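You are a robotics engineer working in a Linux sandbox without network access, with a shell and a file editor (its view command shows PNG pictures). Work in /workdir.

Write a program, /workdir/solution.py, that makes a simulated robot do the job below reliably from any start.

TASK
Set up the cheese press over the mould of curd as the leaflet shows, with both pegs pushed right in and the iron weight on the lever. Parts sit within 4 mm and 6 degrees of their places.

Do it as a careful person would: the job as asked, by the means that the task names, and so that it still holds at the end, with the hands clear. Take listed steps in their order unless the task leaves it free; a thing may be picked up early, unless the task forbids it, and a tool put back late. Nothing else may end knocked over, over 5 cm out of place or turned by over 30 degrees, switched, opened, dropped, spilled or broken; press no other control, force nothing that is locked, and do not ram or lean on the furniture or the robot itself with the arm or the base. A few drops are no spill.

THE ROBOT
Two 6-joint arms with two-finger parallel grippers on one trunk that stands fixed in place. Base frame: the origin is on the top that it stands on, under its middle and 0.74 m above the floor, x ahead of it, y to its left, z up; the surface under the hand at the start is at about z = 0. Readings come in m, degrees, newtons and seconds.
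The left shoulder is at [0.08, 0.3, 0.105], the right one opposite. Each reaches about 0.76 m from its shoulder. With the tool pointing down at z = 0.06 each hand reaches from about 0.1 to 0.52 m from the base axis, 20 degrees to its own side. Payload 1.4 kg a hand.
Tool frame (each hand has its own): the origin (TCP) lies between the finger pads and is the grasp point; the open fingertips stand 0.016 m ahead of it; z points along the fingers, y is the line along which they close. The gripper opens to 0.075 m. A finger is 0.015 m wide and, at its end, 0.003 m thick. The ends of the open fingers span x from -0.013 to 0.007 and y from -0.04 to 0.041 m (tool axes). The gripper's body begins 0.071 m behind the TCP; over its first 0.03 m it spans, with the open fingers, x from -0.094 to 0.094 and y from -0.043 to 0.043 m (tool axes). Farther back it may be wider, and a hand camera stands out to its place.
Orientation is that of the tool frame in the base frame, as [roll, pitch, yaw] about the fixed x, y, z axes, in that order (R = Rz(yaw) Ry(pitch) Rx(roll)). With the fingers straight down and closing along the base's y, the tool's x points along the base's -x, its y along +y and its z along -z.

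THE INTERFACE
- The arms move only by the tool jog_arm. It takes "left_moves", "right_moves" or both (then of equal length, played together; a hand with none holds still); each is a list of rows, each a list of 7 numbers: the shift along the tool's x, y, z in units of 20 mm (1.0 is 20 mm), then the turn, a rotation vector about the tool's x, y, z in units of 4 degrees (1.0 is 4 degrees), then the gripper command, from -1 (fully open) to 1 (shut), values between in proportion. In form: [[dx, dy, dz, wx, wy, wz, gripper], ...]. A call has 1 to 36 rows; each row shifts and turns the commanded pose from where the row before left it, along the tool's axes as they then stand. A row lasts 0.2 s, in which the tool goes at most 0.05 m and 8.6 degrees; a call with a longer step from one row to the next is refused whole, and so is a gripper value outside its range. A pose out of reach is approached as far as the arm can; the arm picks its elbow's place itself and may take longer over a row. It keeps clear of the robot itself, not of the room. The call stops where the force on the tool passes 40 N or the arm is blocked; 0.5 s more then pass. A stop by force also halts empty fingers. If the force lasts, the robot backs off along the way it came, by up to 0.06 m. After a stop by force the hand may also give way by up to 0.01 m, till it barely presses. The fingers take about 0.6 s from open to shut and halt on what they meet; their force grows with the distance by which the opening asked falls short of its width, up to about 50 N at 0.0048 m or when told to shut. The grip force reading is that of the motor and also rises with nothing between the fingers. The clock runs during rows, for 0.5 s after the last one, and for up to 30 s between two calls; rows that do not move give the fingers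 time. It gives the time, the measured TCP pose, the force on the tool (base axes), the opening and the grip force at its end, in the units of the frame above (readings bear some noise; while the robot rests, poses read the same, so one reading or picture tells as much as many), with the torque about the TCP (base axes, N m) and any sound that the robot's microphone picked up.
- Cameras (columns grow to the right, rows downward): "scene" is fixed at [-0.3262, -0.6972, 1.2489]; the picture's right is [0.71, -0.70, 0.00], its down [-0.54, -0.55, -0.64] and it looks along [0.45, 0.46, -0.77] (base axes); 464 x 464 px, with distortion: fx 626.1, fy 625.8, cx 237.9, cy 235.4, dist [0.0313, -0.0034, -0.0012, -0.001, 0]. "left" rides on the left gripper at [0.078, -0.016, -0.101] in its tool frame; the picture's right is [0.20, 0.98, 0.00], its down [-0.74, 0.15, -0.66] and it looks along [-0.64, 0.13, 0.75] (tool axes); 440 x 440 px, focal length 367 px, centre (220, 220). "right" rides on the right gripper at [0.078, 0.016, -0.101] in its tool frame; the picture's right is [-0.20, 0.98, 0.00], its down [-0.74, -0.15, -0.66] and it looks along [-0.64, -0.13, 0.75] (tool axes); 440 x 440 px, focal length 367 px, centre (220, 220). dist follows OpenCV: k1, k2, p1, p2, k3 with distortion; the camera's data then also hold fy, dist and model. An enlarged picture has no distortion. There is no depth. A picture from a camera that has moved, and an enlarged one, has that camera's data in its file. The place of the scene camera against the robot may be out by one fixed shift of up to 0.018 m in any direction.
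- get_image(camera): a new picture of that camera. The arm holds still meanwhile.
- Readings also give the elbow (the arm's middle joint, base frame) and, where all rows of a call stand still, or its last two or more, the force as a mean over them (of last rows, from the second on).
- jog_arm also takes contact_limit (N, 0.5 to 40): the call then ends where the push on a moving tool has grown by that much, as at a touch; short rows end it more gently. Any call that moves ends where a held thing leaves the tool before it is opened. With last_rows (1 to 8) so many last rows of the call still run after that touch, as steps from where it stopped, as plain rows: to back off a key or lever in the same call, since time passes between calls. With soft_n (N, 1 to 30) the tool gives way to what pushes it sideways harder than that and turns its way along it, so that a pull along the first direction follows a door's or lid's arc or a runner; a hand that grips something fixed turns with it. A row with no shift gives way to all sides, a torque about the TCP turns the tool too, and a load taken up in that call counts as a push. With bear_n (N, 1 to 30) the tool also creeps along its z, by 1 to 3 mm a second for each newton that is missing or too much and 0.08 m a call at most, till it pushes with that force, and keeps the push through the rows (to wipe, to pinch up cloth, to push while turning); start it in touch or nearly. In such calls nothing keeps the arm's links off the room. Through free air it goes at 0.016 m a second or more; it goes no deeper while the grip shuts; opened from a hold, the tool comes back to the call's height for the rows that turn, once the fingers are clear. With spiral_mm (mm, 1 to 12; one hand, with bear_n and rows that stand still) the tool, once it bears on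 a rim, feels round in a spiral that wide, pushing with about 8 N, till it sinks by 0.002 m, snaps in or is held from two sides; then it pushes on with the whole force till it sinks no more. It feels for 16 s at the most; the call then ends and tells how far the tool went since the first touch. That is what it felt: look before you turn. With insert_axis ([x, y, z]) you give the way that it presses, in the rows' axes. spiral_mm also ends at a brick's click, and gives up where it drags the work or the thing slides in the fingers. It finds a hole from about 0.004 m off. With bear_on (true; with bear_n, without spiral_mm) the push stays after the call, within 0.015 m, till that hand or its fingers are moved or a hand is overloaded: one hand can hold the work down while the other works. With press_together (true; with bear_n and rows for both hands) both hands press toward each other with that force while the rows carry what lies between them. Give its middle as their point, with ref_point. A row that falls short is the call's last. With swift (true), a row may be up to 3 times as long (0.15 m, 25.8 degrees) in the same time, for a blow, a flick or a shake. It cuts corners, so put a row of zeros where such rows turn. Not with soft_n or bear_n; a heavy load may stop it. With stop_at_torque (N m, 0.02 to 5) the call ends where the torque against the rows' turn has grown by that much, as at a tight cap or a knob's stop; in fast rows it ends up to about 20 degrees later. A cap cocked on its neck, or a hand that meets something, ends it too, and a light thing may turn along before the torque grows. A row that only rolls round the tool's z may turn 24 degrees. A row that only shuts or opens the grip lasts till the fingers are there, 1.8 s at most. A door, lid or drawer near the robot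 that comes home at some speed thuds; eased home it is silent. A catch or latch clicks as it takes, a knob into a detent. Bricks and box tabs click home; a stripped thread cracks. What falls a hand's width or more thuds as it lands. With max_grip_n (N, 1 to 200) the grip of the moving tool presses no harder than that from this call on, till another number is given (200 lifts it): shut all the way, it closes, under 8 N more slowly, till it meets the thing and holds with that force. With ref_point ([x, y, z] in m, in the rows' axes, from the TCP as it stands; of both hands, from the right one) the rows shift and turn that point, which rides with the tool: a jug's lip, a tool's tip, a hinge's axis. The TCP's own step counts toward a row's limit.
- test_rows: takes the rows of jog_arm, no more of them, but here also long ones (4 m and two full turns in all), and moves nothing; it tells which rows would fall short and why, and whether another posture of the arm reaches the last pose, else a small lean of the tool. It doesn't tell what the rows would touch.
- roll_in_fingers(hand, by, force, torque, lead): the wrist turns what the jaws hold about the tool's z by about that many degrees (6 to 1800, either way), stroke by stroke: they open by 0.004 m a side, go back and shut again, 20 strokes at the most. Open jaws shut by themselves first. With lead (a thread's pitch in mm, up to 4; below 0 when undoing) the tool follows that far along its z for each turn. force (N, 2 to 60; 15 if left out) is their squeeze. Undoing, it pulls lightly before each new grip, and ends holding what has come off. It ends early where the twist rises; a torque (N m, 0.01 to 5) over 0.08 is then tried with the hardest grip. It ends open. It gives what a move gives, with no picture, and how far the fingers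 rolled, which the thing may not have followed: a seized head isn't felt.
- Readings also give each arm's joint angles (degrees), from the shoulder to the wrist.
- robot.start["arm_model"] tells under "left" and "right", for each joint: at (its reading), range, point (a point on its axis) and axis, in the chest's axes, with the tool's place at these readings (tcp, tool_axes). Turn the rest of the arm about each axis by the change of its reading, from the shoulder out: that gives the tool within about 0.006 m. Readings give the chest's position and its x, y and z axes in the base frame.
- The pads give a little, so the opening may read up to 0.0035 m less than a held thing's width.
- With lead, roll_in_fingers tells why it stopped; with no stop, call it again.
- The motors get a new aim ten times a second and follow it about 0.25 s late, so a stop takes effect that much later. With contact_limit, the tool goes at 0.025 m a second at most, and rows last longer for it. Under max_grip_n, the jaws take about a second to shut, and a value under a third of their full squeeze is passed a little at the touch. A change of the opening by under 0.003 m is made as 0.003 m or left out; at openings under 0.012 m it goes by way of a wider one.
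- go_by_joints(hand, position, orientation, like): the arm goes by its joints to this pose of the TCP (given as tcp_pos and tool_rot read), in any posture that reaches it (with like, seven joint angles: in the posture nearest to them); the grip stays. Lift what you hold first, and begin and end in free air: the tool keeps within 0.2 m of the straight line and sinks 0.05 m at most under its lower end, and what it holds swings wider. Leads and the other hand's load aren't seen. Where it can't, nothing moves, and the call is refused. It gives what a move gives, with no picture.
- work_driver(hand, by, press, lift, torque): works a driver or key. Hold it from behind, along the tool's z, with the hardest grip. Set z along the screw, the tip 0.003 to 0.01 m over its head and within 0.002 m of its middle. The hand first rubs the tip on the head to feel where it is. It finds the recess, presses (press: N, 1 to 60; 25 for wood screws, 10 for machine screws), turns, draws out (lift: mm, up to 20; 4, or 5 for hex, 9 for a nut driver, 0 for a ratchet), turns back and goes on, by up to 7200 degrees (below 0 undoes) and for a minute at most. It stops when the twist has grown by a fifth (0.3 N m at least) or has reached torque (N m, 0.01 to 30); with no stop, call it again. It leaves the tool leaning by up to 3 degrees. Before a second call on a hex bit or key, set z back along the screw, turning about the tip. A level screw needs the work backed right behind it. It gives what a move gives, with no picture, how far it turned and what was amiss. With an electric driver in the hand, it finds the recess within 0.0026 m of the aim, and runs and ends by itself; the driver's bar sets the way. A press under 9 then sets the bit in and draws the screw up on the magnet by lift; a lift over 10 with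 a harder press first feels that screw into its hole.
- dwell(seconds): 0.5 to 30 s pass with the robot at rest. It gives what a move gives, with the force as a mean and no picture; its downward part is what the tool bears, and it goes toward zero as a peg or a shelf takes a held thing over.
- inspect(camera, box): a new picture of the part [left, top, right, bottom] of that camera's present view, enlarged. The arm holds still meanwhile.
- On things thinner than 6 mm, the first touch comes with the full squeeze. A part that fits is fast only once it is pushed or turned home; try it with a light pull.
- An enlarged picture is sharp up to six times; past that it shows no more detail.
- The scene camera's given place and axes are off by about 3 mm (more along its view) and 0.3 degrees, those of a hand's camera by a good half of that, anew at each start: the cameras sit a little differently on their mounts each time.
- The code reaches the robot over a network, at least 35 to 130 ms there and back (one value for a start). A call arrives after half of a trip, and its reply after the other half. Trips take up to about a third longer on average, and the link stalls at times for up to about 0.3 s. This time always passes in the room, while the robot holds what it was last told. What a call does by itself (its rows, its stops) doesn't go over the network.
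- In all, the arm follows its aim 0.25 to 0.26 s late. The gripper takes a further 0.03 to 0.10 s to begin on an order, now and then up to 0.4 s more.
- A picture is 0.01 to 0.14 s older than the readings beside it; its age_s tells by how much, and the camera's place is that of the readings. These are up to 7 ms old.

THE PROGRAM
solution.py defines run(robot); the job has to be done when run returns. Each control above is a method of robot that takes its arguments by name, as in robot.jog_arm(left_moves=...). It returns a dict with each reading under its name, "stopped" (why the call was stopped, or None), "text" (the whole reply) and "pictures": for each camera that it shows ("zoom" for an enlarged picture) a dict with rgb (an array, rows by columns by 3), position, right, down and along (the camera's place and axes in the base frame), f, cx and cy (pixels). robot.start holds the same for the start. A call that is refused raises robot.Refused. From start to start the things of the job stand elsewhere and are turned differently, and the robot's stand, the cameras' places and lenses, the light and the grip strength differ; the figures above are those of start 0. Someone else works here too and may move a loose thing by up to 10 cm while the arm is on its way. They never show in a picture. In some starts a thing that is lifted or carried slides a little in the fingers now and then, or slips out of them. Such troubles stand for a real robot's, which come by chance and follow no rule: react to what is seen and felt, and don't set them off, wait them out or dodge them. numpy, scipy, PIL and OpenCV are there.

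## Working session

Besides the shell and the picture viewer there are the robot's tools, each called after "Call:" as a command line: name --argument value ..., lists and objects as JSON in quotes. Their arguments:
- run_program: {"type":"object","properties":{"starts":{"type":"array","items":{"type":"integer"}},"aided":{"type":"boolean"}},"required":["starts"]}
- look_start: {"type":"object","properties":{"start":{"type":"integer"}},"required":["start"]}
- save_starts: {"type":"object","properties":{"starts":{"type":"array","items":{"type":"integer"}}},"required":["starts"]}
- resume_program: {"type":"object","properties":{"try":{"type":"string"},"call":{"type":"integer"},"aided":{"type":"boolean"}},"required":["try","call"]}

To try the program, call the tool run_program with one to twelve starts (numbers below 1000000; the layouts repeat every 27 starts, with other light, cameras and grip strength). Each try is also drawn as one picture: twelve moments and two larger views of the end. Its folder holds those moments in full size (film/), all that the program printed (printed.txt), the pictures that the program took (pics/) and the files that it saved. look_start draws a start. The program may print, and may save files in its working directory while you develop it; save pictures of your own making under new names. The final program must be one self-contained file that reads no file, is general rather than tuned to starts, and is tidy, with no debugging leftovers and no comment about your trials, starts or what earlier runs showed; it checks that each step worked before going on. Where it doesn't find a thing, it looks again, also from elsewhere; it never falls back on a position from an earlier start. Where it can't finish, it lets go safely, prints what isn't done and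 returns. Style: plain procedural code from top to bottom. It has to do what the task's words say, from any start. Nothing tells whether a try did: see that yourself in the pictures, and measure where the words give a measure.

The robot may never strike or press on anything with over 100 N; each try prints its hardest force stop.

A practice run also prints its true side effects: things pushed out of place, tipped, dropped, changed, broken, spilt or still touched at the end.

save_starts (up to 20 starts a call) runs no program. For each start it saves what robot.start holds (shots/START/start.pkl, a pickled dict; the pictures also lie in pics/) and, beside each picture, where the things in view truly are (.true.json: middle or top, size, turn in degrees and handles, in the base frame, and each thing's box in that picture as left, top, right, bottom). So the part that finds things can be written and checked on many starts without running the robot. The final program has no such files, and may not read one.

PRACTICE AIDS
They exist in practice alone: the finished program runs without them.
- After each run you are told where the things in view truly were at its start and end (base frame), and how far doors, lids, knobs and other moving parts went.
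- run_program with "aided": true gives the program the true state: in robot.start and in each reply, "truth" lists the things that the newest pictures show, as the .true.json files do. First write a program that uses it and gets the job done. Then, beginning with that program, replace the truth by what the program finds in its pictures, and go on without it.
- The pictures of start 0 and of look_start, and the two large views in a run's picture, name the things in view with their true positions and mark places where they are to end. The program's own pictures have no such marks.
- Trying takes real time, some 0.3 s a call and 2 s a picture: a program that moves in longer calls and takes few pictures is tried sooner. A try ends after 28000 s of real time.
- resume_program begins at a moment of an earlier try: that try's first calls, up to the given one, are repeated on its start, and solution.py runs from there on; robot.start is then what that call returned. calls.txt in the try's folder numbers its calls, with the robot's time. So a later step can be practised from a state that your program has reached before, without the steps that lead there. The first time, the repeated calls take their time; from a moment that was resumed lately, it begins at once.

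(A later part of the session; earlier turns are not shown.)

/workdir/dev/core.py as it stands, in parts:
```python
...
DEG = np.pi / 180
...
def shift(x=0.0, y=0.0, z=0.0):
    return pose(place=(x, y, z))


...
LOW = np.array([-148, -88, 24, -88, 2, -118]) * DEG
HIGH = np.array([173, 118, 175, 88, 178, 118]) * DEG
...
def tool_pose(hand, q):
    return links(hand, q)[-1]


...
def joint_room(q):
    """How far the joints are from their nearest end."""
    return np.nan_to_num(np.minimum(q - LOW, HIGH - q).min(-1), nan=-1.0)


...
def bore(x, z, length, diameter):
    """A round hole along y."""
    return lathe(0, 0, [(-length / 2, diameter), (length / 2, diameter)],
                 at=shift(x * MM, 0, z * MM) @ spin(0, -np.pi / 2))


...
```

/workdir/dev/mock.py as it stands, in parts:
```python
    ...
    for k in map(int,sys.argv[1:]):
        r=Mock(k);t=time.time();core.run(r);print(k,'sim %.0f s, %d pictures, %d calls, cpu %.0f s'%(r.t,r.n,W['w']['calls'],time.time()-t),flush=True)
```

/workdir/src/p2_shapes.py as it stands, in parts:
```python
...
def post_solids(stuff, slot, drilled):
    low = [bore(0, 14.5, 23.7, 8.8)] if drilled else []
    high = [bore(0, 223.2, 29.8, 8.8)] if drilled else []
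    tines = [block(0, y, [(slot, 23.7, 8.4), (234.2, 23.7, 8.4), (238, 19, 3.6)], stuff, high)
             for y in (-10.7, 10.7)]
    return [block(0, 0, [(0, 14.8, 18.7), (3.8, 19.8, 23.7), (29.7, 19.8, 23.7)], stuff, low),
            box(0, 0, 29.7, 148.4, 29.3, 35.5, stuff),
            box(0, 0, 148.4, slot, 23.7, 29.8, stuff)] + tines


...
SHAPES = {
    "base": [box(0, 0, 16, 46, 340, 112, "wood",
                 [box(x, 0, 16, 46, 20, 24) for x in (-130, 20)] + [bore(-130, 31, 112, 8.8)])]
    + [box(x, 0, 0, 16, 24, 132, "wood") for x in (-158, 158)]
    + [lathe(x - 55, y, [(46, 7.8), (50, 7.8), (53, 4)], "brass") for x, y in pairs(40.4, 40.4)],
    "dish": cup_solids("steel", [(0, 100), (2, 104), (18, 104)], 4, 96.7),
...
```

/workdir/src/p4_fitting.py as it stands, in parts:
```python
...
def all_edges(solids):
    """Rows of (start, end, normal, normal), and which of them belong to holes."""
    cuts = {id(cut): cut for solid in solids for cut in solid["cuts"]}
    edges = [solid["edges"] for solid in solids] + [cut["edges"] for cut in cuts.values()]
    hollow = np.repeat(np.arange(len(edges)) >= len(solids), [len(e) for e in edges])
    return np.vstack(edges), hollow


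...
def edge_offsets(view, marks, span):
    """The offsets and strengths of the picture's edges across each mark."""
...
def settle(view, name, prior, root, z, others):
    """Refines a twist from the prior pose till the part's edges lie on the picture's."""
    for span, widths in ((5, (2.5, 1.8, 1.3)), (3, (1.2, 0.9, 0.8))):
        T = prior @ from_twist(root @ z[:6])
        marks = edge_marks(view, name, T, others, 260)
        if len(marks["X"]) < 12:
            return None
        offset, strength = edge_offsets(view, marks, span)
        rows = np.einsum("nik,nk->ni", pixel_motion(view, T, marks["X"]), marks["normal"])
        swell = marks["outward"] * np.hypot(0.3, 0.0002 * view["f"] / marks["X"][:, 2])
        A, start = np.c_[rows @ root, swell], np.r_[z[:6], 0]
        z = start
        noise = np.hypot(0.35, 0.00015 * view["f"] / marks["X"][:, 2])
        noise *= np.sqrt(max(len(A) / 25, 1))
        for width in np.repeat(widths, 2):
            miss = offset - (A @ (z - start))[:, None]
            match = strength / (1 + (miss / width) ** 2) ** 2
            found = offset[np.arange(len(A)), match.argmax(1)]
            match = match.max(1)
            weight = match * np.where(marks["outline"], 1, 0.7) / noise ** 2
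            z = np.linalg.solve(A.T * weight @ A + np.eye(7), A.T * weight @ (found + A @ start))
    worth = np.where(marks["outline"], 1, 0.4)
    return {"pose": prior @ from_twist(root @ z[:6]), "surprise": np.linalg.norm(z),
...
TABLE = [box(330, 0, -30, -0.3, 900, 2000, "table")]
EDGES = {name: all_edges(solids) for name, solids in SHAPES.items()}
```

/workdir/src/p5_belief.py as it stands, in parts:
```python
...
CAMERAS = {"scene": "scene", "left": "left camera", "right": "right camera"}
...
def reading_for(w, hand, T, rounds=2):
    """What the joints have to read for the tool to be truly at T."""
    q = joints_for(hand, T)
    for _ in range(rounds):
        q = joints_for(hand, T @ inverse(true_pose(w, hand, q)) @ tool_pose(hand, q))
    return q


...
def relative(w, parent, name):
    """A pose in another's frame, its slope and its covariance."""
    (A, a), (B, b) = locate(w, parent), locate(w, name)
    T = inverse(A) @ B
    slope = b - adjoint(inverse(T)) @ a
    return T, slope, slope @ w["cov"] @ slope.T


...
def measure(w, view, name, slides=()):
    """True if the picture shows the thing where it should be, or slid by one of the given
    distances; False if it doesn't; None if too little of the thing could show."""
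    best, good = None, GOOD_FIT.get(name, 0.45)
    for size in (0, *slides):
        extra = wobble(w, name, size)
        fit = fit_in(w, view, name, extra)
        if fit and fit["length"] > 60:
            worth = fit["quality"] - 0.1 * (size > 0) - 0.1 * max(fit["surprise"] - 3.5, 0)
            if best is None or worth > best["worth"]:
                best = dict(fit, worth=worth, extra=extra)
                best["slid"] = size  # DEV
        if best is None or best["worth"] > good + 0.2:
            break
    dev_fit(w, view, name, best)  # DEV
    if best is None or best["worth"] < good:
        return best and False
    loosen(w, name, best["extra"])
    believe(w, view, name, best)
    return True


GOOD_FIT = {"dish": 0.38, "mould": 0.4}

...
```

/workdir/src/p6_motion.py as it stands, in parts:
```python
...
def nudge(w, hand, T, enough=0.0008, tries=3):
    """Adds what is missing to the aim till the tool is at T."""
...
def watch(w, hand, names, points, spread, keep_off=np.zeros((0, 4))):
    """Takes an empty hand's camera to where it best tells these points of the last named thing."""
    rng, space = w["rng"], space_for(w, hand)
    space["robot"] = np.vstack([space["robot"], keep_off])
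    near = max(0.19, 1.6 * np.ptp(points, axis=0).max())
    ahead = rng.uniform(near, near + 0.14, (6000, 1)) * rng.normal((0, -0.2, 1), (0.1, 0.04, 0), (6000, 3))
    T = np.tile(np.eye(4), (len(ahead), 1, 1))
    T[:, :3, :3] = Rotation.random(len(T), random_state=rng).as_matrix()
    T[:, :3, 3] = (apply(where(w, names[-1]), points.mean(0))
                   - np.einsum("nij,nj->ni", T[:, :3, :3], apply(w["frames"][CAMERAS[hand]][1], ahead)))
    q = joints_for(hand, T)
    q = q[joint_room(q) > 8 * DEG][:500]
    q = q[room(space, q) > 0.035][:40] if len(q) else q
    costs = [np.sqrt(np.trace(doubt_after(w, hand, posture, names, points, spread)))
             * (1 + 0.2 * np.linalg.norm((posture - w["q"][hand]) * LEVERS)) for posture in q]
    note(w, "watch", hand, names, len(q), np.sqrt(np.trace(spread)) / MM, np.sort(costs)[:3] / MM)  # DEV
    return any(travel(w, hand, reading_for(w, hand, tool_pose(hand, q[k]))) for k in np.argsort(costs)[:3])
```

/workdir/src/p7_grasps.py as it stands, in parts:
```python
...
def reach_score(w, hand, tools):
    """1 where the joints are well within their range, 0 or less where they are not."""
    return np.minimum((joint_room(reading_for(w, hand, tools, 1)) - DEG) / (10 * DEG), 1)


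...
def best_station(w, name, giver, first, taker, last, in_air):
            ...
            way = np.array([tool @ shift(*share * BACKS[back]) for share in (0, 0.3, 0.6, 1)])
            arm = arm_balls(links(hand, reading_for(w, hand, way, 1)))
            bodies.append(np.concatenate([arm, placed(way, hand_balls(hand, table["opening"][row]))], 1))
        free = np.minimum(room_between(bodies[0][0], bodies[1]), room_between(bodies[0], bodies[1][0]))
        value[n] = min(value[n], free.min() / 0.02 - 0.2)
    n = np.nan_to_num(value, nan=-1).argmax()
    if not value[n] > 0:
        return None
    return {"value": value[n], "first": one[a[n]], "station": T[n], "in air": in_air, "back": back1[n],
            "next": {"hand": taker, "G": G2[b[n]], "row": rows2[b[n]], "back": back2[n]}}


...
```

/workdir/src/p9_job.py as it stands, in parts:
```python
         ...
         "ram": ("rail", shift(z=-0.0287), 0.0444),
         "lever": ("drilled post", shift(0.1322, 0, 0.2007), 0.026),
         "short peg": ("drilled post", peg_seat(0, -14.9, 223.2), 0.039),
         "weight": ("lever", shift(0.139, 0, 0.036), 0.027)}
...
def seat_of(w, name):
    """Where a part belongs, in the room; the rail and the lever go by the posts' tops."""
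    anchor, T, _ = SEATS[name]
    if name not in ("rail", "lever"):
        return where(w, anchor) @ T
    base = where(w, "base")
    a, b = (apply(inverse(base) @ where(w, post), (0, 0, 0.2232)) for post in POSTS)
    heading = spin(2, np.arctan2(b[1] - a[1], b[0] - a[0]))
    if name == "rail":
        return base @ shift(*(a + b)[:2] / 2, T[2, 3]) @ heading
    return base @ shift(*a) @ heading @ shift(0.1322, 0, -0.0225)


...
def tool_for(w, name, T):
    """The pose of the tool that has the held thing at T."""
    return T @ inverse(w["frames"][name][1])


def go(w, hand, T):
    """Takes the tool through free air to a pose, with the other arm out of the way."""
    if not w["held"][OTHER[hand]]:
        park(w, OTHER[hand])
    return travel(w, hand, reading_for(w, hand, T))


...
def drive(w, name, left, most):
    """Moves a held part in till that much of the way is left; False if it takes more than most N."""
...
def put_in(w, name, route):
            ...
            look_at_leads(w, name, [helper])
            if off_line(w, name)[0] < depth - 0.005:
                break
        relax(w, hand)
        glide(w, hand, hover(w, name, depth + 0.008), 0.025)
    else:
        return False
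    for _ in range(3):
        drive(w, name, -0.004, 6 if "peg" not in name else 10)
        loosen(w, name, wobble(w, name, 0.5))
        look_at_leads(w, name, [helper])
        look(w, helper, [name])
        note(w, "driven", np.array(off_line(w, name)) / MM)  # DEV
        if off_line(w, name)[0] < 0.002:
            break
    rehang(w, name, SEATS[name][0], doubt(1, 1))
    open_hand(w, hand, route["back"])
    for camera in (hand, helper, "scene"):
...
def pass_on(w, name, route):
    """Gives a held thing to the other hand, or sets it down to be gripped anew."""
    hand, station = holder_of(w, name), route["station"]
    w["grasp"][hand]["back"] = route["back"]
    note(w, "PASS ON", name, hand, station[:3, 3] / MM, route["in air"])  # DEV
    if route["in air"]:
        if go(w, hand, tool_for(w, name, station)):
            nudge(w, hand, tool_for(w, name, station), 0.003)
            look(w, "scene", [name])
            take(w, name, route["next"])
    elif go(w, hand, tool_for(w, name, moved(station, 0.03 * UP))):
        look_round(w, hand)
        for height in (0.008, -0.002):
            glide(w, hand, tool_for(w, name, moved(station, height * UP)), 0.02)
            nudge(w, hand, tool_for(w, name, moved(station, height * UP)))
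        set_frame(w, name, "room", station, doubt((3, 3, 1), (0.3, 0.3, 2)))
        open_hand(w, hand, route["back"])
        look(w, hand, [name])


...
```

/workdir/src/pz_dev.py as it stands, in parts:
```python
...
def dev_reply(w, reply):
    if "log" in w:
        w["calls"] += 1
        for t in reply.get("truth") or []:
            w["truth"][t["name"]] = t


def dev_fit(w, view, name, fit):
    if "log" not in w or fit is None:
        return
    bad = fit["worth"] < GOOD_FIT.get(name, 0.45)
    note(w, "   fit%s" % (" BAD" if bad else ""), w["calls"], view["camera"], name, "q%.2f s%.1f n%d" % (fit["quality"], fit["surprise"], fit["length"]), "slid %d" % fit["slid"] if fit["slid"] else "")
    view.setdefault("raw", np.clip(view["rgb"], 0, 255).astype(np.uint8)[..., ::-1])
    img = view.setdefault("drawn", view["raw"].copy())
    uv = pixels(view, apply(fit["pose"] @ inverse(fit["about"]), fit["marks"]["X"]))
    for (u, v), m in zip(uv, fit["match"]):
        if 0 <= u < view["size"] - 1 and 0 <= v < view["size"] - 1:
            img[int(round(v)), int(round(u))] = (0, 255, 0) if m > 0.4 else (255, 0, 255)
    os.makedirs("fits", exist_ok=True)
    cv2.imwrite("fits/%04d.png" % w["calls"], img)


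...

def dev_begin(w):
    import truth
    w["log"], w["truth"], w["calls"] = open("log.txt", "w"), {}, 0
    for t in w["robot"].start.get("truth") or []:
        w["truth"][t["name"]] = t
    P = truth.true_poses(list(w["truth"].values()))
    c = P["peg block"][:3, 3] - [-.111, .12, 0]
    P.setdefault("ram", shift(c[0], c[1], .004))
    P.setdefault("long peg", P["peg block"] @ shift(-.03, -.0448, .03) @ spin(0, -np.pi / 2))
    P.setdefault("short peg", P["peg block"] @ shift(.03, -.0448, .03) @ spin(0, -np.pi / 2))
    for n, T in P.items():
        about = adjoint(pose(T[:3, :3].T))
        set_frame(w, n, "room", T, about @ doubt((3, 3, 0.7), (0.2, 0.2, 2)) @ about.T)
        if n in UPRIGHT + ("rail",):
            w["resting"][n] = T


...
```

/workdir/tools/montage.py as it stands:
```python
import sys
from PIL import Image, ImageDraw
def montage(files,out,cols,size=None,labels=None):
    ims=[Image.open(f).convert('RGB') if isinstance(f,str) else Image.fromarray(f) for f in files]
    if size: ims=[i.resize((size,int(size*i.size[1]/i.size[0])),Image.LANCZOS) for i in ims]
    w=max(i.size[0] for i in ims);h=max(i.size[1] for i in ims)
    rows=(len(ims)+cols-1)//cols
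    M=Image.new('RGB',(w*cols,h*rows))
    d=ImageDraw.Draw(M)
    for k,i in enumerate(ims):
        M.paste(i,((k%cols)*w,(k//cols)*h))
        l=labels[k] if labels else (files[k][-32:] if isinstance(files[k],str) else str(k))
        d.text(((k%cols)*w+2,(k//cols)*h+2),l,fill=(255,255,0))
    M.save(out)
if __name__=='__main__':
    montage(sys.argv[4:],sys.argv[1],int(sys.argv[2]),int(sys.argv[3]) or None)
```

View /workdir/v/a.png

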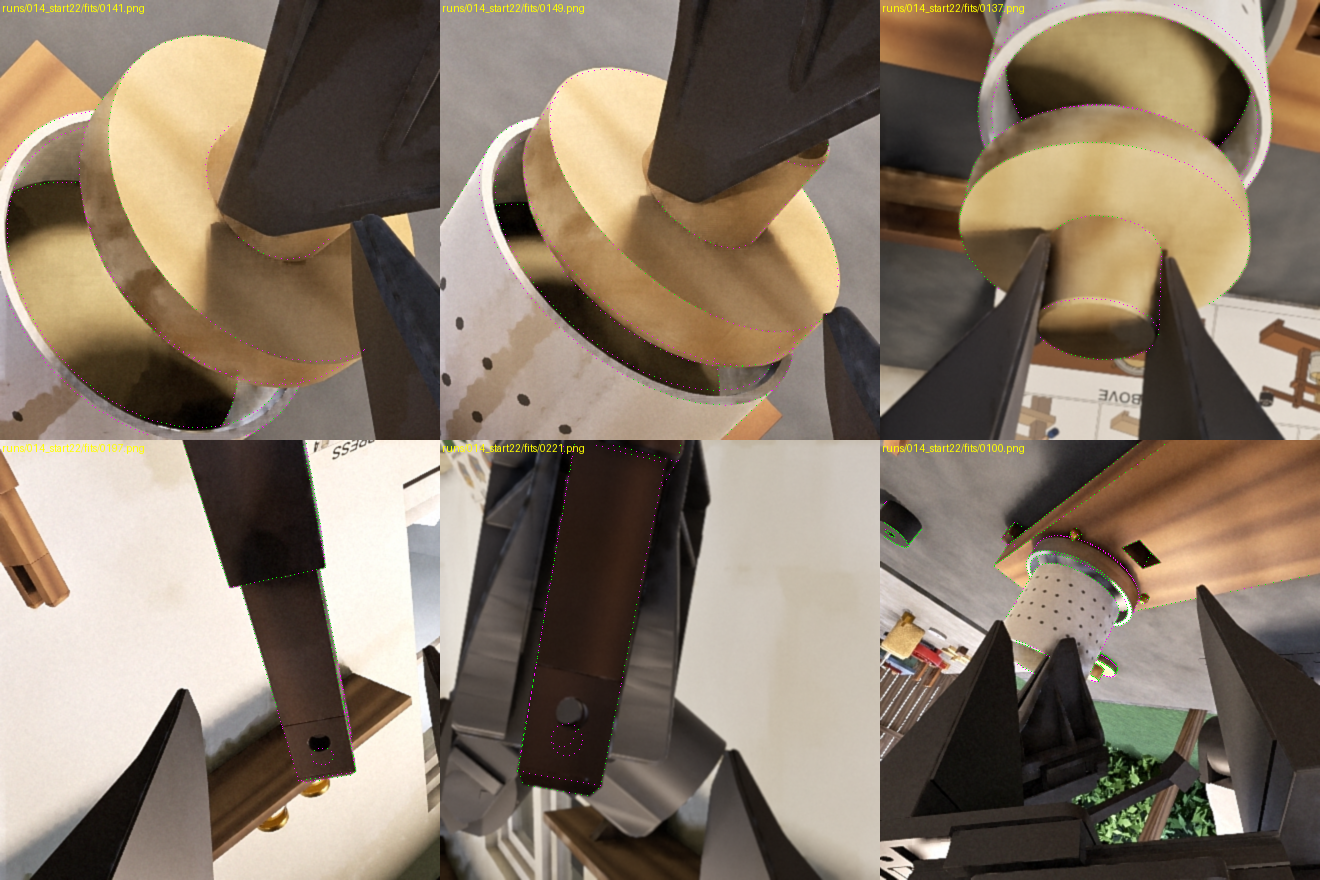

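```bash
cd /workdir && cat dev/dims.py; cat dev/shapes_param.py; ls runs/014_start22/pics | head; ls runs/014_start22/pics | wc -l; du -sh runs/014_start22; df -h /workdir | tail -1
```

```text
import sys;sys.path.insert(0,'/workdir/dev');sys.path.insert(0,'/workdir/tools')
import core
from truth import *
import devlib as dl,pickle,glob,time,os
from montage import montage
np.set_printoptions(precision=2,suppress=True,linewidth=160)
def cam_pose(p): return pose(Rotation.from_matrix(np.stack([p['right'],p['down'],p['along']],1)).as_matrix(),p['position'])
def robot_scenery(r,own=None,C=None,mounts=None):
    S=[('trunk',TRUNK,np.eye(4)),('table',TABLE,np.eye(4))]
    for h in HANDS:
        F=links(h,dl.read_q(r,h));T=F[-1] if h!=own else C@inverse(mounts[h])
        S+=[('robot',LINK_SOLIDS[k],F[k]) for k in LINK_SOLIDS if h!=own]
        S.append(('robot',HAND_SOLIDS+finger_solids(r[h+'_grip_width'])+(STALK if h!=own else []),T))
    return S
def scenery(P,name,C,r,own=None,mounts=None):
    return [(n,s,inverse(C)@T) for n,s,T in robot_scenery(r,own,C,mounts)+[(n,core.SHAPES[n],T) for n,T in P.items() if n!=name]]
def draw(p,name,T,others,fit=None,k=2):
    v=make_view(p);im=cv2.resize((255*(p['rgb']/255.)**0.75).astype(np.uint8),None,fx=k,fy=k,interpolation=cv2.INTER_CUBIC)
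    m=edge_marks(v,name,T,others,600)
    if len(m['X']):
        o,s=edge_offsets(v,m,3);good=(s/(1+(o/.8)**2)**2).max(1)
        for u,g in zip(pixels(v,m['X']),good):
            cv2.circle(im,tuple(int(x) for x in (u+.5)*k),1,(0,255,0) if g>.4 else (255,0,255),-1)
    return im
def set_dims(d):
    core.SHAPES.update(make_shapes(d));core.EDGES.update({n:all_edges(s) for n,s in core.SHAPES.items()})
def load():
    items=[]
    for f in sorted(glob.glob('/workdir/runs/006_start*/zooms.pkl')):
        T,out=pickle.load(open(f,'rb'));s=f.split('start')[1].split('/')[0];r=pickle.load(open(f'/workdir/shots/{s}/start.pkl','rb'))
        P=true_poses(list(T.values()))
        for n,p in out:
            n=NAMES[n]
            for m in {'short peg':['peg block','short peg','long peg'],'ram':['rack','ram'],'lever':['lever','cradle']}.get(n,[n]):
                items.append(dict(name=m,p=p,P=P,r=r,own=None,tag='s'+s,M=None))
    for s in (22,):
        st,out=pickle.load(open(f'/workdir/runs/008_start{s}/survey.pkl','rb'));P=true_poses(st['truth']);M={h:dl.mount(st,h) for h in HANDS}
        if 'short peg' not in P: P['short peg']=shift(-0.0,-0.06,0)@P['long peg']
        for i,(n,h,r,q,p,z) in enumerate(out):
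            for m in {'peg block':['peg block','short peg','long peg'],'lever':['lever','cradle']}.get(n,[n]):
                items.append(dict(name=m,p=z or p,full=p,P=P,r=r,own=h,tag=f'h{i}',M=M))
    return items
def prior(it):
    C=cam_pose(it['p']);T=it['P'][it['name']]
    A=adjoint(inverse(T)@C@(inverse(it['M'][it['own']]) if it['own'] else np.eye(4)))
    S=A@np.diag(np.r_[[.006]*3,[2.5*DEG]*3]**2 if it['own'] else np.r_[[.01]*3,[.3*DEG]*3]**2)@A.T+np.diag(np.r_[[.002]*3,[.5*DEG]*3]**2)
    return inverse(C)@T,S
def others_for(it,T):
    C=it['P'][it['name']]@inverse(T)
    return scenery(it['P'],it['name'],C,it['r'],it['own'],it['M'])
def fit_dims(d,groups,keys,items,sched=(2.5,2.5,1.8,1.2,1.2,.8,.5,.4,.3,.3),minq=.25):
    rng=np.random.default_rng(0);its=[]
    for it in items:
        if it['name'] not in groups: continue
        it['v']=make_view(it['p']);T,S=prior(it)
        if it['own']:
            f=fit_part(make_view(it['full']),it['name'],T,S,others_for(it,T),rng)
            if f is None: continue
            T=f['pose'];S=np.linalg.inv(np.linalg.inv(S)+f['rows'].T@f['rows']/30)
        f=fit_part(it['v'],it['name'],T,S,others_for(it,T),rng)
        if f is None or f['quality']<minq or f['count']<25: continue
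        it['T']=f['pose'];its.append(it)
    d=dict(d);d0=dict(d)
    for wmm in sched:
        set_dims(d);E0={n:core.EDGES[n][0] for n in groups};dE={n:[] for n in groups}
        for k in keys:
            s=make_shapes({**d,k:d[k]+.05})
            for n in groups: dE[n].append((all_edges(s[n])[0]-E0[n])[:,:2]/.05)
        H=np.eye(len(keys))/25;g=np.array([d0[k]-d[k] for k in keys])/25;back=[]
        for it in its:
            n=it['name'];v=it['v'];T=it['T'];m=edge_marks(v,n,T,others_for(it,T),700)
            if len(m['X'])<20: continue
            ppm=v['f']/m['X'][:,2]*MM;w=np.maximum(wmm*ppm,.7)[:,None]
            o,s=edge_offsets(v,m,int(min(20,2*w.max()+2)));match=s/(1+(o/w)**2)**2;r=o[np.arange(len(o)),match.argmax(1)];W=match.max(1);it['q']=W.mean()
            W=W/(.5**2+(.2*ppm)**2)/8
            A=np.einsum('nik,nk->ni',pixel_motion(v,T,m['X']),m['normal'])
            De=np.array(dE[n])[:,m['index']];dx=De[:,:,0]+m['share'][None,:,None]*(De[:,:,1]-De[:,:,0])
            B=np.einsum('knj,nj->nk',dx,A[:,:3])
            T0,S=prior(it);Si=np.linalg.inv(S);e=to_twist(inverse(T)@T0)
            Haa=A.T*W@A+Si;Hab=A.T*W@B;ga=A.T*W@r+Si@e;K=np.linalg.solve(Haa,np.c_[Hab,ga])
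            H+=B.T*W@B-Hab.T@K[:,:-1];g+=B.T*W@r-Hab.T@K[:,-1];back.append((it,K))
        x=np.linalg.solve(H,g)*1.3
        for k,v_ in zip(keys,x): d[k]+=v_
        for it,K in back: it['T']=it['T']@from_twist(K[:,-1]-K[:,:-1]@x)
    set_dims(d);sd=np.sqrt(np.diag(np.linalg.inv(H)))
    print(groups,len(its),'q',np.round(np.median([i['q'] for i in its]),2),' '.join(f'{k}={d[k]:.2f}({s:.2f})' for k,s in zip(keys,sd)))
    return d,its
def show(its,n=6,cols=3,size=620):
    its=[its[i] for i in np.unique(np.linspace(0,len(its)-1,n).astype(int))]
    return [(draw(it['p'],it['name'],it['T'],others_for(it,it['T'])),f"{it['tag']} {it['q']:.2f}") for it in its]
#DEV{
D = {'hc':1.5,'hc2':2.0,'kw1':25,'bL': 340.0, 'bW': 112, 'bz0': 16.0, 'bz1': 46.0, 'fx': 158, 'fL': 24, 'fW': 132, 'm1': -130.0, 'm2': 20, 'mL': 20.0, 'mW': 24, 'sx': 40.4, 'sy': 40.4, 'sc': -55, 'sd': 8, 'sh': 53.0, 'hz': 31.0, 'hd': 8.8, 'tL': 19.8, 'tW': 23.7, 'tz': 29.7, 'tc': 2.5, 'pL': 29.3, 'pW': 35.5, 'pz': 148.4, 'nL': 23.7, 'nW': 29.8, 'sz1': 205.3, 'sz2': 199.0, 'slot': 12.9, 'cz': 234.2, 'ptop': 238.0, 'cL': 19.0, 'cW': 3.6, 'cy': 10.7, 'uz': 223.2, 'lz': 14.3, 'rL': 204.0, 'rW': 48.0, 'rH': 15.5, 'rx': 75.1, 'rhL': 25.1, 'rhW': 31.0, 'rm': 18.9, 'aW': 18.0, 'aH': 86.0, 'ac': 4.0, 'at': 13.0, 'lx0': -157.0, 'lx1': 156.7, 'lW': 12.1, 'lz0': 11.3, 'lz1': 33.0, 'lugL': 11.9, 'lugz': -3.0, 'lhx': -132.2, 'lhz': 22.5, 'px': 139.0, 'pd': 36.2, 'pz1': 36.1, 'spd': 7.8, 'spz': 58.9, 'sptop': 63.1, 'ftL': 10.0, 'ftx': 145.0, 'ftz': 0.0, 'hL': 24.0, 'hD': 18.0, 'shD': 8.0, 'L1': 80.0, 'L2': 38.0, 'tip': 8.0, 'tipD': 2.0, 'dD': 104.0, 'dH': 17, 'dI': 96.7, 'dz': 2.0, 'oD': 83.0, 'oH': 71.8, 'oI': 75.5, 'oz': 47.9, 'fD': 73.0, 'fH': 10.8, 'kD': 29.4, 'kH': 38, 'wD': 50.0, 'wH': 33.1, 'wI': 13.0, 'kL': 183.0, 'kW':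 49.8, 'kZ': 34.1, 'kx': 66.7, 'kh': 20.1, 'kx1': 2.0, 'kx2': -66.5, 'kh1': 22.6, 'gL': 99.4, 'gW': 89.5, 'gZ': 44.3, 'gx': 30.0, 'cL2': 241.7, 'cW2': 36.5, 'cZ': 3.2, 'cx': 110.7, 'cbL': 20.2, 'cbZ': 26.0, 'cby': 12.7, 'cbW': 10.9, 'eW': 420.0, 'eH': 265.0, 'eD': 193.0}
#DEV}
def make_shapes(d):
    d = type("D", (), d)
    def post(stuff, slot_z, drilled):
        low = [bore(0, d.lz, d.tW, d.hd)] if drilled else []
        high = [bore(0, d.uz, d.nW, d.hd)] if drilled else []
        tw = (d.nW - d.slot) / 2
        def tine(s):
            y0, y1 = sorted((s * d.slot / 2, s * d.nW / 2))
            t0, t1 = s * d.cy - d.cW / 2, s * d.cy + d.cW / 2
            ring = lambda z, L, a, b: [(-L / 2, a, z), (L / 2, a, z), (L / 2, b, z), (-L / 2, b, z)]
            return loft([ring(slot_z, d.nL, y0, y1), ring(d.cz, d.nL, y0, y1), ring(d.ptop, d.cL, t0, t1)], stuff, high)
        return [block(0, 0, [(0, d.tL - 2 * d.tc, d.tW - 2 * d.tc), (d.tc*1.5, d.tL, d.tW), (d.tz, d.tL, d.tW)], stuff, low),
                box(0, 0, d.tz, d.pz, d.pL, d.pW, stuff), box(0, 0, d.pz, slot_z, d.nL, d.nW, stuff), tine(1), tine(-1)]
    def peg(stuff, length):
        return [lathe(0, 0, [(-d.hL, d.hD-2*d.hc), (-d.hL+d.hc2, d.hD), (-d.hc2, d.hD), (0, d.hD-2*d.hc)], stuff),
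                lathe(0, 0, [(0, d.shD), (length - d.tip, d.shD), (length, d.tipD)], "brass")]
    return {
        "base": [box(0, 0, d.bz0, d.bz1, d.bL, d.bW, "wood",
                     [box(d.m1, 0, d.bz0, d.bz1, d.mL, d.mW), box(d.m2, 0, d.bz0, d.bz1, d.mL, d.mW), bore(d.m1, d.hz, d.bW, d.hd)])]
                + [box(s * d.fx, 0, 0, d.bz0, d.fL, d.fW, "wood") for s in (-1, 1)]
                + [lathe(d.sc + i * d.sx, j * d.sy, [(d.bz1, d.sd), (d.sh - 3, d.sd), (d.sh, d.sd / 2)], "brass") for i in (-1, 1) for j in (-1, 1)],
        "drilled post": post("dark", d.sz1, True),
        "plain post": post("wood", d.sz2, False),
        "rail": [box(0, 0, 0, d.rH, d.rL, d.rW, "wood", [box(s * d.rx, 0, 0, d.rH, d.rhL, d.rhW) for s in (-1, 1)] + [box(0, 0, 0, d.rH, d.rm, d.rm)])],
        "ram": [block(0, 0, [(0, d.at, d.at), (d.ac, d.aW, d.aW), (d.aH, d.aW, d.aW)], "pale")],
        "lever": [box((d.lx0 + d.lx1) / 2, 0, d.lz0, d.lz1, d.lx1 - d.lx0, d.lW, "wood", [bore(d.lhx, d.lhz, d.lW, d.hd)]),
                  box(d.lx0 + d.lugL / 2, 0, d.lugz+2, d.lz0, d.lugL, d.lW, "wood"),
                  lathe(d.px, 0, [(d.lz1, d.pd), (d.pz1, d.pd)], "brass"),
                  lathe(d.px, 0, [(d.pz1, d.spd), (d.spz, d.spd), (d.sptop, 2)], "brass")],
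        "long peg": peg("red", d.L1), "short peg": peg("blue", d.L2),
        "dish": [lathe(0, 0, [(0, d.dD), (d.dH, d.dD)], "steel", [lathe(0, 0, [(d.dz, d.dI), (d.dH, d.dI)])])],
        "mould": [lathe(0, 0, [(0, d.oD), (d.oH, d.oD)], "white", [lathe(0, 0, [(d.oz, d.oI), (d.oH, d.oI)])])],
        "follower": [lathe(0, 0, [(0, d.fD), (d.fH, d.fD)], "pale"), lathe(0, 0, [(d.fH, d.kD), (d.kH, d.kD)], "pale")],
        "weight": [lathe(0, 0, [(0, d.wD), (d.wH, d.wD)], "iron", [lathe(0, 0, [(0, d.wI), (d.wH, d.wI)])])],
        "rack": [box(0, 0, 0, d.kZ, d.kL, d.kW, "pale", [box(d.kx, 0, 4, d.kZ, d.kh, d.kh), box(d.kx1, 0, 4, d.kZ, d.kh1, d.kw1), box(d.kx2, 0, 4, d.kZ, d.kh1, d.kw1)])],
        "peg block": [box(0, 0, 0, d.gZ, d.gL, d.gW, "pale")],
        "cradle": [box(0, 0, 0, d.cZ, d.cL2, d.cW2, "pale")] + [box(s * d.cx, j * d.cby, d.cZ, d.cbZ, d.cbL, d.cbW, "pale") for s in (-1, 1) for j in (-1, 1)],
        "leaflet": [block(0, 0, [(0, d.eW, d.eD), (d.eH, d.eW, 2)], "paper")],
    }


SHAPES = make_shapes(D)
000_left.json
000_left.png
000_right.json
000_right.png
000_scene.json
000_scene.png
006_zoom.json
006_zoom.png
007_zoom.json
007_zoom.png
226
60M	runs/014_start22
/dev/vda        252G  1.9G   80G   3% /
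```

```bash
cd /workdir && F=runs/014_start14/fits; G=runs/014_start22/fits; grep "fit.*dish" runs/014_start22/log.txt | cut -c15-70 | head -24 | paste - - -; python3 tools/montage.py v/a.png 3 440 $F/0021.png $F/0025.png $F/0030.png $G/0021.png $G/0025.png $G/0043.png
```

```text
  fit 5 scene dish q0.66 s0.4 n1912 	  fit 15 right dish q0.80 s1.1 n64 	  fit 20 left dish q0.56 s1.1 n1467 
  fit 21 left dish q0.54 s0.5 n2835 	  fit 26 left dish q0.41 s0.8 n1336 	  fit 36 left dish q0.39 s1.3 n1524 
  fit 37 scene dish q0.55 s1.6 n1471 	  fit 39 left dish q0.39 s0.4 n1494 	  fit 40 scene dish q0.62 s1.0 n1093 
  fit 42 right dish q0.55 s1.6 n978 	  fit 43 right dish q0.50 s0.4 n2985 	  fit 48 right dish q0.52 s0.9 n2835 
  fit 53 right dish q0.51 s1.8 n2925 	  fit 55 right dish q0.50 s1.4 n2940 	  fit 58 right dish q0.49 s1.3 n2797 
  fit 62 right dish q0.45 s1.3 n2760 	  fit 63 right dish q0.46 s0.6 n2730 	  fit 67 left dish q0.50 s0.7 n2707 
  fit 68 right dish q0.54 s0.6 n3195 	  fit 69 scene dish q0.59 s0.7 n1660 	  fit 89 left dish q0.83 s0.5 n117 
  fit 90 scene dish q0.49 s0.5 n1120 	  fit 92 right dish q0.55 s0.6 n555 	  fit 93 right dish q0.58 s0.5 n1386 Traceback (most recent call last):
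  File "/workdir/tools/montage.py", line 16, in <module>
    montage(sys.argv[4:],sys.argv[1],int(sys.argv[2]),int(sys.argv[3]) or None)
    ~~~~~~~^^^^^^^^^^^^^^^^^^^^^^^^^^^^^^^^^^^^^^^^^^^^^^^^^^^^^^^^^^^^^^^^^^^^
  File "/workdir/tools/montage.py", line 4, in montage
    ims=[Image.open(f).convert('RGB') if isinstance(f,str) else Image.fromarray(f) for f in files]
         ~~~~~~~~~~^^^
    fp = builtins.open(filename, "rb")
FileNotFoundError: [Errno 2] No such file or directory: 'runs/014_start22/fits/0025.png'
```

View /workdir/v/a.png

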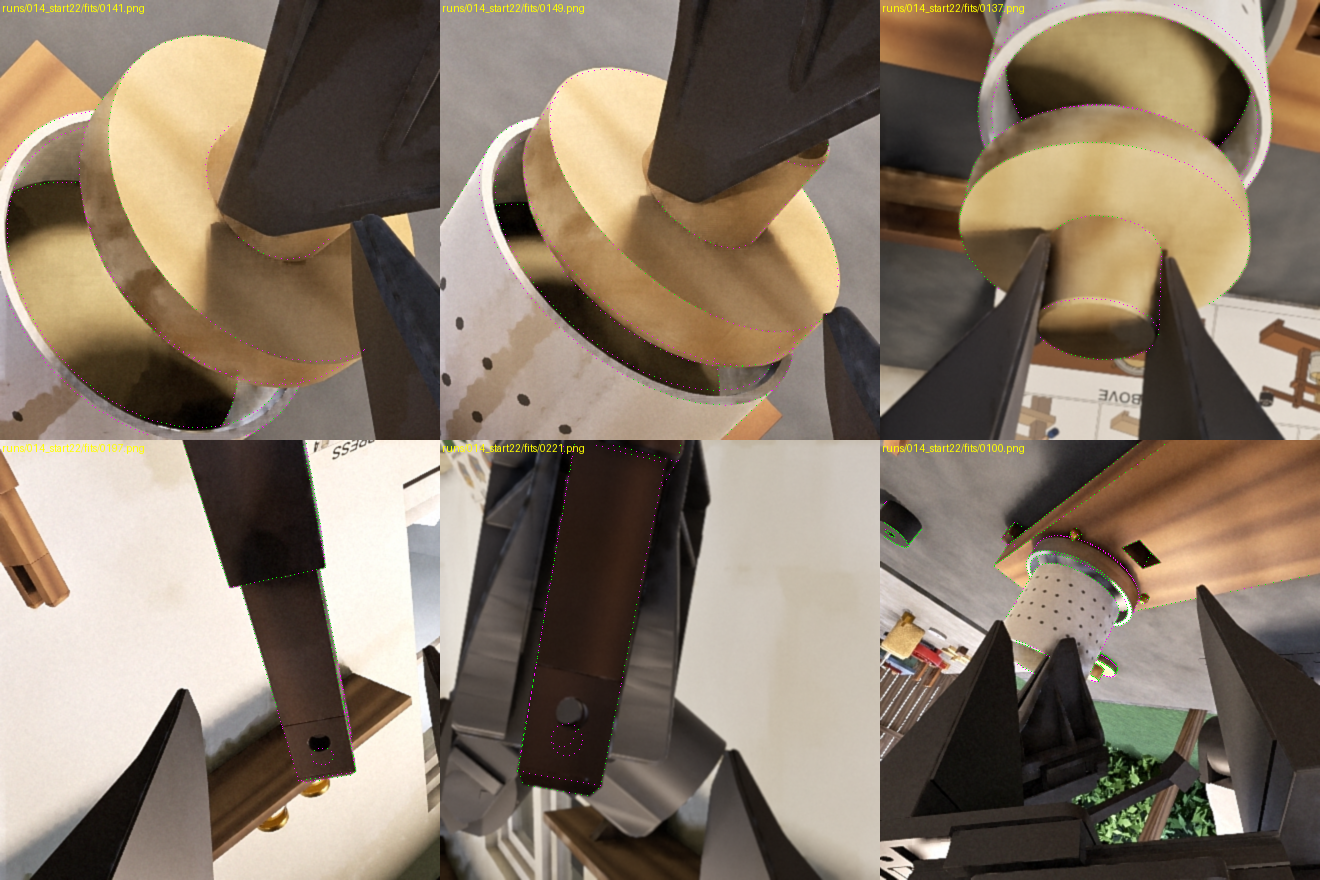

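```bash
cd /workdir && F=runs/014_start14/fits; G=runs/014_start22/fits; python3 tools/montage.py v/a.png 3 440 $F/0021.png $F/0025.png $F/0030.png $G/0021.png $G/0036.png $G/0043.png
```

```text
(no output)
```

View /workdir/v/a.png

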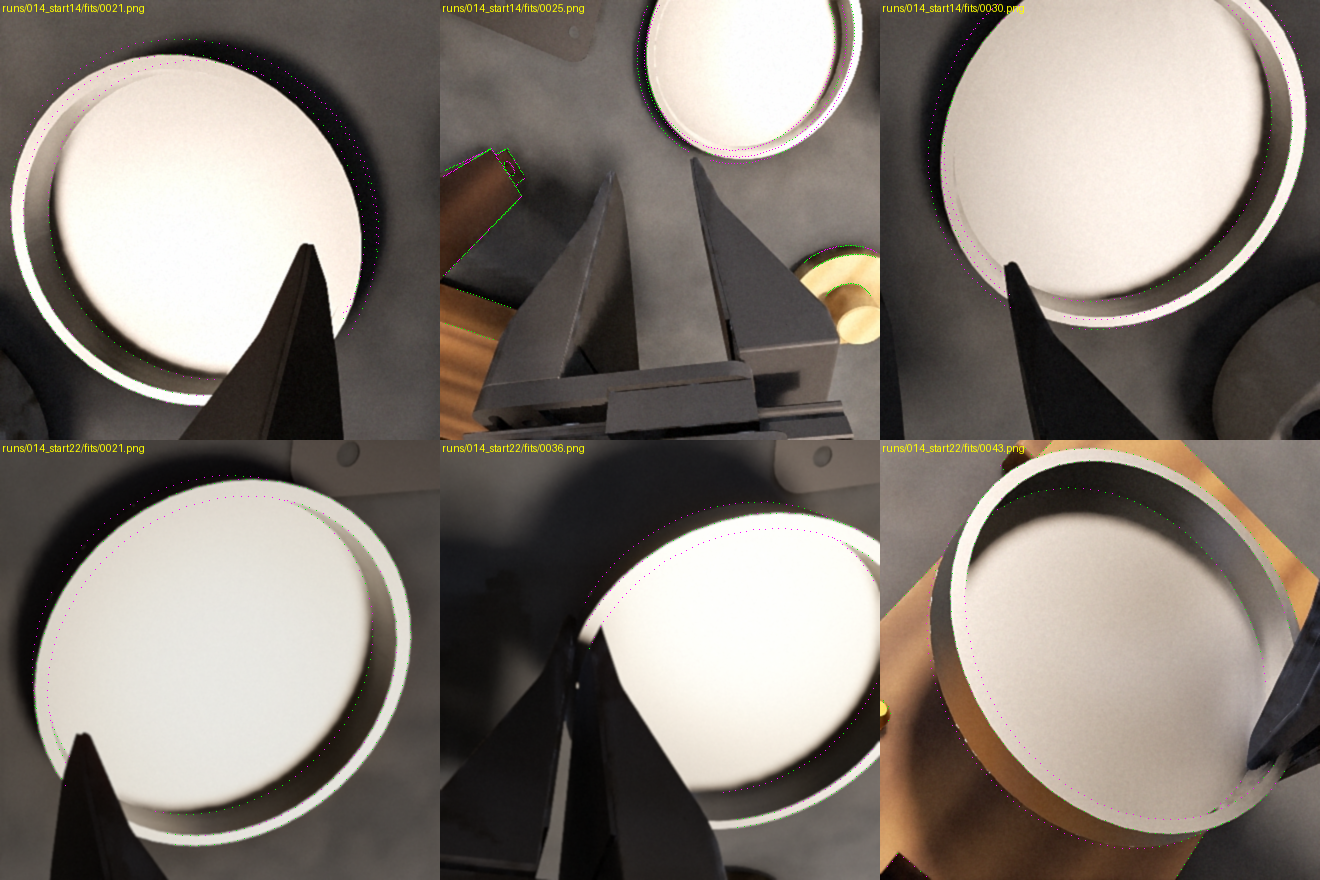

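```bash
cd /workdir && export OMP_NUM_THREADS=1 OPENBLAS_NUM_THREADS=1 && python3 - <<'E'
import re
def sub(f,a,b,n=1):
    s=open(f).read(); assert a in s,(f,a); open(f,'w').write(s.replace(a,b) if n==0 else s.replace(a,b,n))
sub('src/p2_shapes.py','bore(0, 223.2, 29.8, 8.8)','bore(0, 215.6, 29.8, 8.8)')
sub('src/p9_job.py','shift(0.1322, 0, 0.2007), 0.026','shift(0.1322, 0, 0.1935), 0.033')
sub('src/p9_job.py','-14.9, 223.2','-14.9, 215.6')
sub('src/p9_job.py','(0, 0, 0.2232)','(0, 0, 0.216)')
sub('src/p4_fitting.py','''EDGES = {name: all_edges(solids) for name, solids in SHAPES.items()}
''','''EDGES = {name: all_edges(solids) for name, solids in SHAPES.items()}
# The dish's walls mirror what is round them: only its rim shows reliably.
EDGES["dish"] = tuple(part[EDGES["dish"][0][:, :2, 2].min(1) > 0.017] for part in EDGES["dish"])
''')
sub('src/p4_fitting.py','''        offset, strength = edge_offsets(view, marks, span)
''','''        scale = np.clip(0.0004 * view["f"] / marks["X"][:, 2].mean(), 1, 2)
        offset, strength = edge_offsets(view, marks, round(span * scale))
''')
sub('src/p4_fitting.py','for width in np.repeat(widths, 2):','for width in np.repeat(widths, 2) * scale:')
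sub('src/p5_belief.py','''GOOD_FIT = {"dish": 0.38, "mould": 0.4}''','''GOOD_FIT = {}''')
sub('src/p5_belief.py','GOOD_FIT.get(name, 0.45)','GOOD_FIT.get(name, 0.36)')
sub('src/pz_dev.py','GOOD_FIT.get(name, 0.45)','GOOD_FIT.get(name, 0.36)')
sub('src/pz_dev.py','''        w["calls"] += 1\n''','')
sub('src/pz_dev.py','''    view.setdefault("raw"''','''    pickle.dump({"call": w["calls"], "name": name, "camera": view["camera"], "f": view["f"], "centre": view["centre"], "pose": fit["pose"],
                 "quality": fit["quality"], "spread": relative(w, CAMERAS[view["camera"]], name)[2],
                 "w": {k: w[k] for k in ("frames", "q", "width", "errors", "load", "held")}}, w["fits"])
    w["fits"].flush()
    view.setdefault("raw"''')
sub('src/pz_dev.py','''def dev_begin(w):
    import truth
''','''class Counting:
    def __init__(self, w):
        self.w, self.robot = w, w["robot"]

    def __getattr__(self, key):
        if key not in ("start", "Refused"):
            self.w["calls"] += 1
        return getattr(self.robot, key)


def dev_begin(w):
    import truth
    w["robot"], w["fits"] = Counting(w), open("fits.pkl", "wb")
''')
sub('src/p7_grasps.py','''    return np.minimum((joint_room(reading_for(w, hand, tools, 1)) - DEG) / (10 * DEG), 1)''','''    q = reading_for(w, hand, tools, 1)
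    stretch = np.nan_to_num(q[..., 2] - LOW[2] - 8 * DEG) / 2
    return np.minimum((np.minimum(joint_room(q), stretch) - DEG) / (10 * DEG), 1)''')
sub('src/p9_job.py','''        drive(w, name, -0.004, 6 if "peg" not in name else 10)
''','''        drive(w, name, -0.003 if "peg" in name else 0.001, 10 if "peg" in name else 6)
''')
sub('src/p9_job.py','''        if go(w, hand, tool_for(w, name, station)):
            nudge(w, hand, tool_for(w, name, station), 0.003)
''','''        if go(w, hand, route["tool"]):
            nudge(w, hand, route["tool"], 0.003)
''')
sub('src/p7_grasps.py','''"in air": in_air, "back": back1[n],''','''"tool": tools[0][n],
            "in air": in_air, "back": back1[n],''')
sub('src/p6_motion.py','''    near = max(0.19, 1.6 * np.ptp(points, axis=0).max())
    ahead = rng.uniform(near, near + 0.14, (6000, 1)) * rng.normal((0, -0.2, 1), (0.1, 0.04, 0), (6000, 3))
    T = np.tile(np.eye(4), (len(ahead), 1, 1))
    T[:, :3, :3] = Rotation.random(len(T), random_state=rng).as_matrix()
''','''    ahead = (0.18 + rng.exponential(0.08, (12000, 1))) * rng.normal((0, -0.2, 1), (0.13, 0.07, 0), (12000, 3))
    T = tool_pose(hand, rng.uniform(LOW, HIGH, (len(ahead), 6)))
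''')
sub('src/p6_motion.py','''    q = q[joint_room(q) > 8 * DEG][:500]
''','''    q = q[(joint_room(q) > 8 * DEG) & (T[:, 2, 3] > 0.05)][:700]
''')
sub('dev/mock.py',"W['w']['calls']","0")
E
python3 tools/build.py dev && python3 dev/mock.py 22; grep "watch\|ROUTE" /tmp/mock22.txt | cut -c14-150 | head -70 | paste - -
```

```text
22 sim 882 s, 232 pictures, 0 calls, cpu 48 s
watch left ['base'] 40 5.2 [3.1 3.1 3.1]	watch left ['base'] 40 5.2 [3. 3. 3.]
watch right ['base'] 33 5.2 [3.3 3.3 3.3]	watch right ['base'] 40 5.2 [3.2 3.2 3.2]
ROUTE dish 2.0	ROUTE dish 4.0
watch right ['base', 'dish'] 31 0.34 [0.4 0.4 0.4]	ROUTE mould 2.0
ROUTE mould 4.0	watch right ['dish', 'mould'] 20 0.49 [0.5 0.5 0.5]
ROUTE follower 2.0	ROUTE follower 4.0
watch right ['mould', 'follower'] 40 0.43 [0.4 0.4 0.4]	ROUTE drilled post 0.54
ROUTE drilled post 0.51	ROUTE drilled post 3.65
watch right ['base', 'drilled post'] 30 1.75 [0.9 0.9 0.9]	watch right ['base', 'drilled post'] 27 0.78 [0.6 0.8 0.8]
ROUTE plain post 1.8	ROUTE plain post 3.6
watch right ['base', 'plain post'] 40 1.09 [0.6 0.6 0.6]	watch right ['base', 'plain post'] 40 0.67 [0.6 0.6 0.6]
ROUTE long peg 0.73	ROUTE long peg 1.69
watch right ['base', 'long peg'] 19 2.33 [1.5 1.6 1.6]	watch right ['base', 'long peg'] 12 0.96 [0.8 0.9 0.9]
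ROUTE rail 0.55	ROUTE rail 0.7
ROUTE rail 2.8	watch left ['drilled post', 'rail'] 21 0.5 [0.4 0.4 0.4]
watch left ['plain post', 'rail'] 0 0.64 []	ROUTE ram 1.43
ROUTE ram 4.0	watch right ['rail', 'ram'] 40 0.81 [0.6 0.7 0.7]
watch right ['rail', 'ram'] 40 0.67 [0.5 0.6 0.6]	ROUTE lever 0.64
ROUTE lever 2.79	watch left ['drilled post', 'lever'] 40 0.74 [0.5 0.5 0.5]
watch left ['plain post', 'lever'] 26 0.7 [0.7 0.7 0.7]	watch left ['plain post', 'lever'] 28 0.65 [0.6 0.6 0.6]
ROUTE short peg 1.65	ROUTE short peg 3.59
watch right ['drilled post', 'short peg'] 24 0.42 [0.5 0.5 0.5]	watch right ['drilled post', 'short peg'] 26 0.71 [0.6 0.6 0.6]
ROUTE weight 1.8	ROUTE weight 3.68
watch right ['lever', 'weight'] 40 0.88 [0.6 0.6 0.6]	watch right ['lever', 'weight'] 40 0.68 [0.5 0.5 0.5]
```

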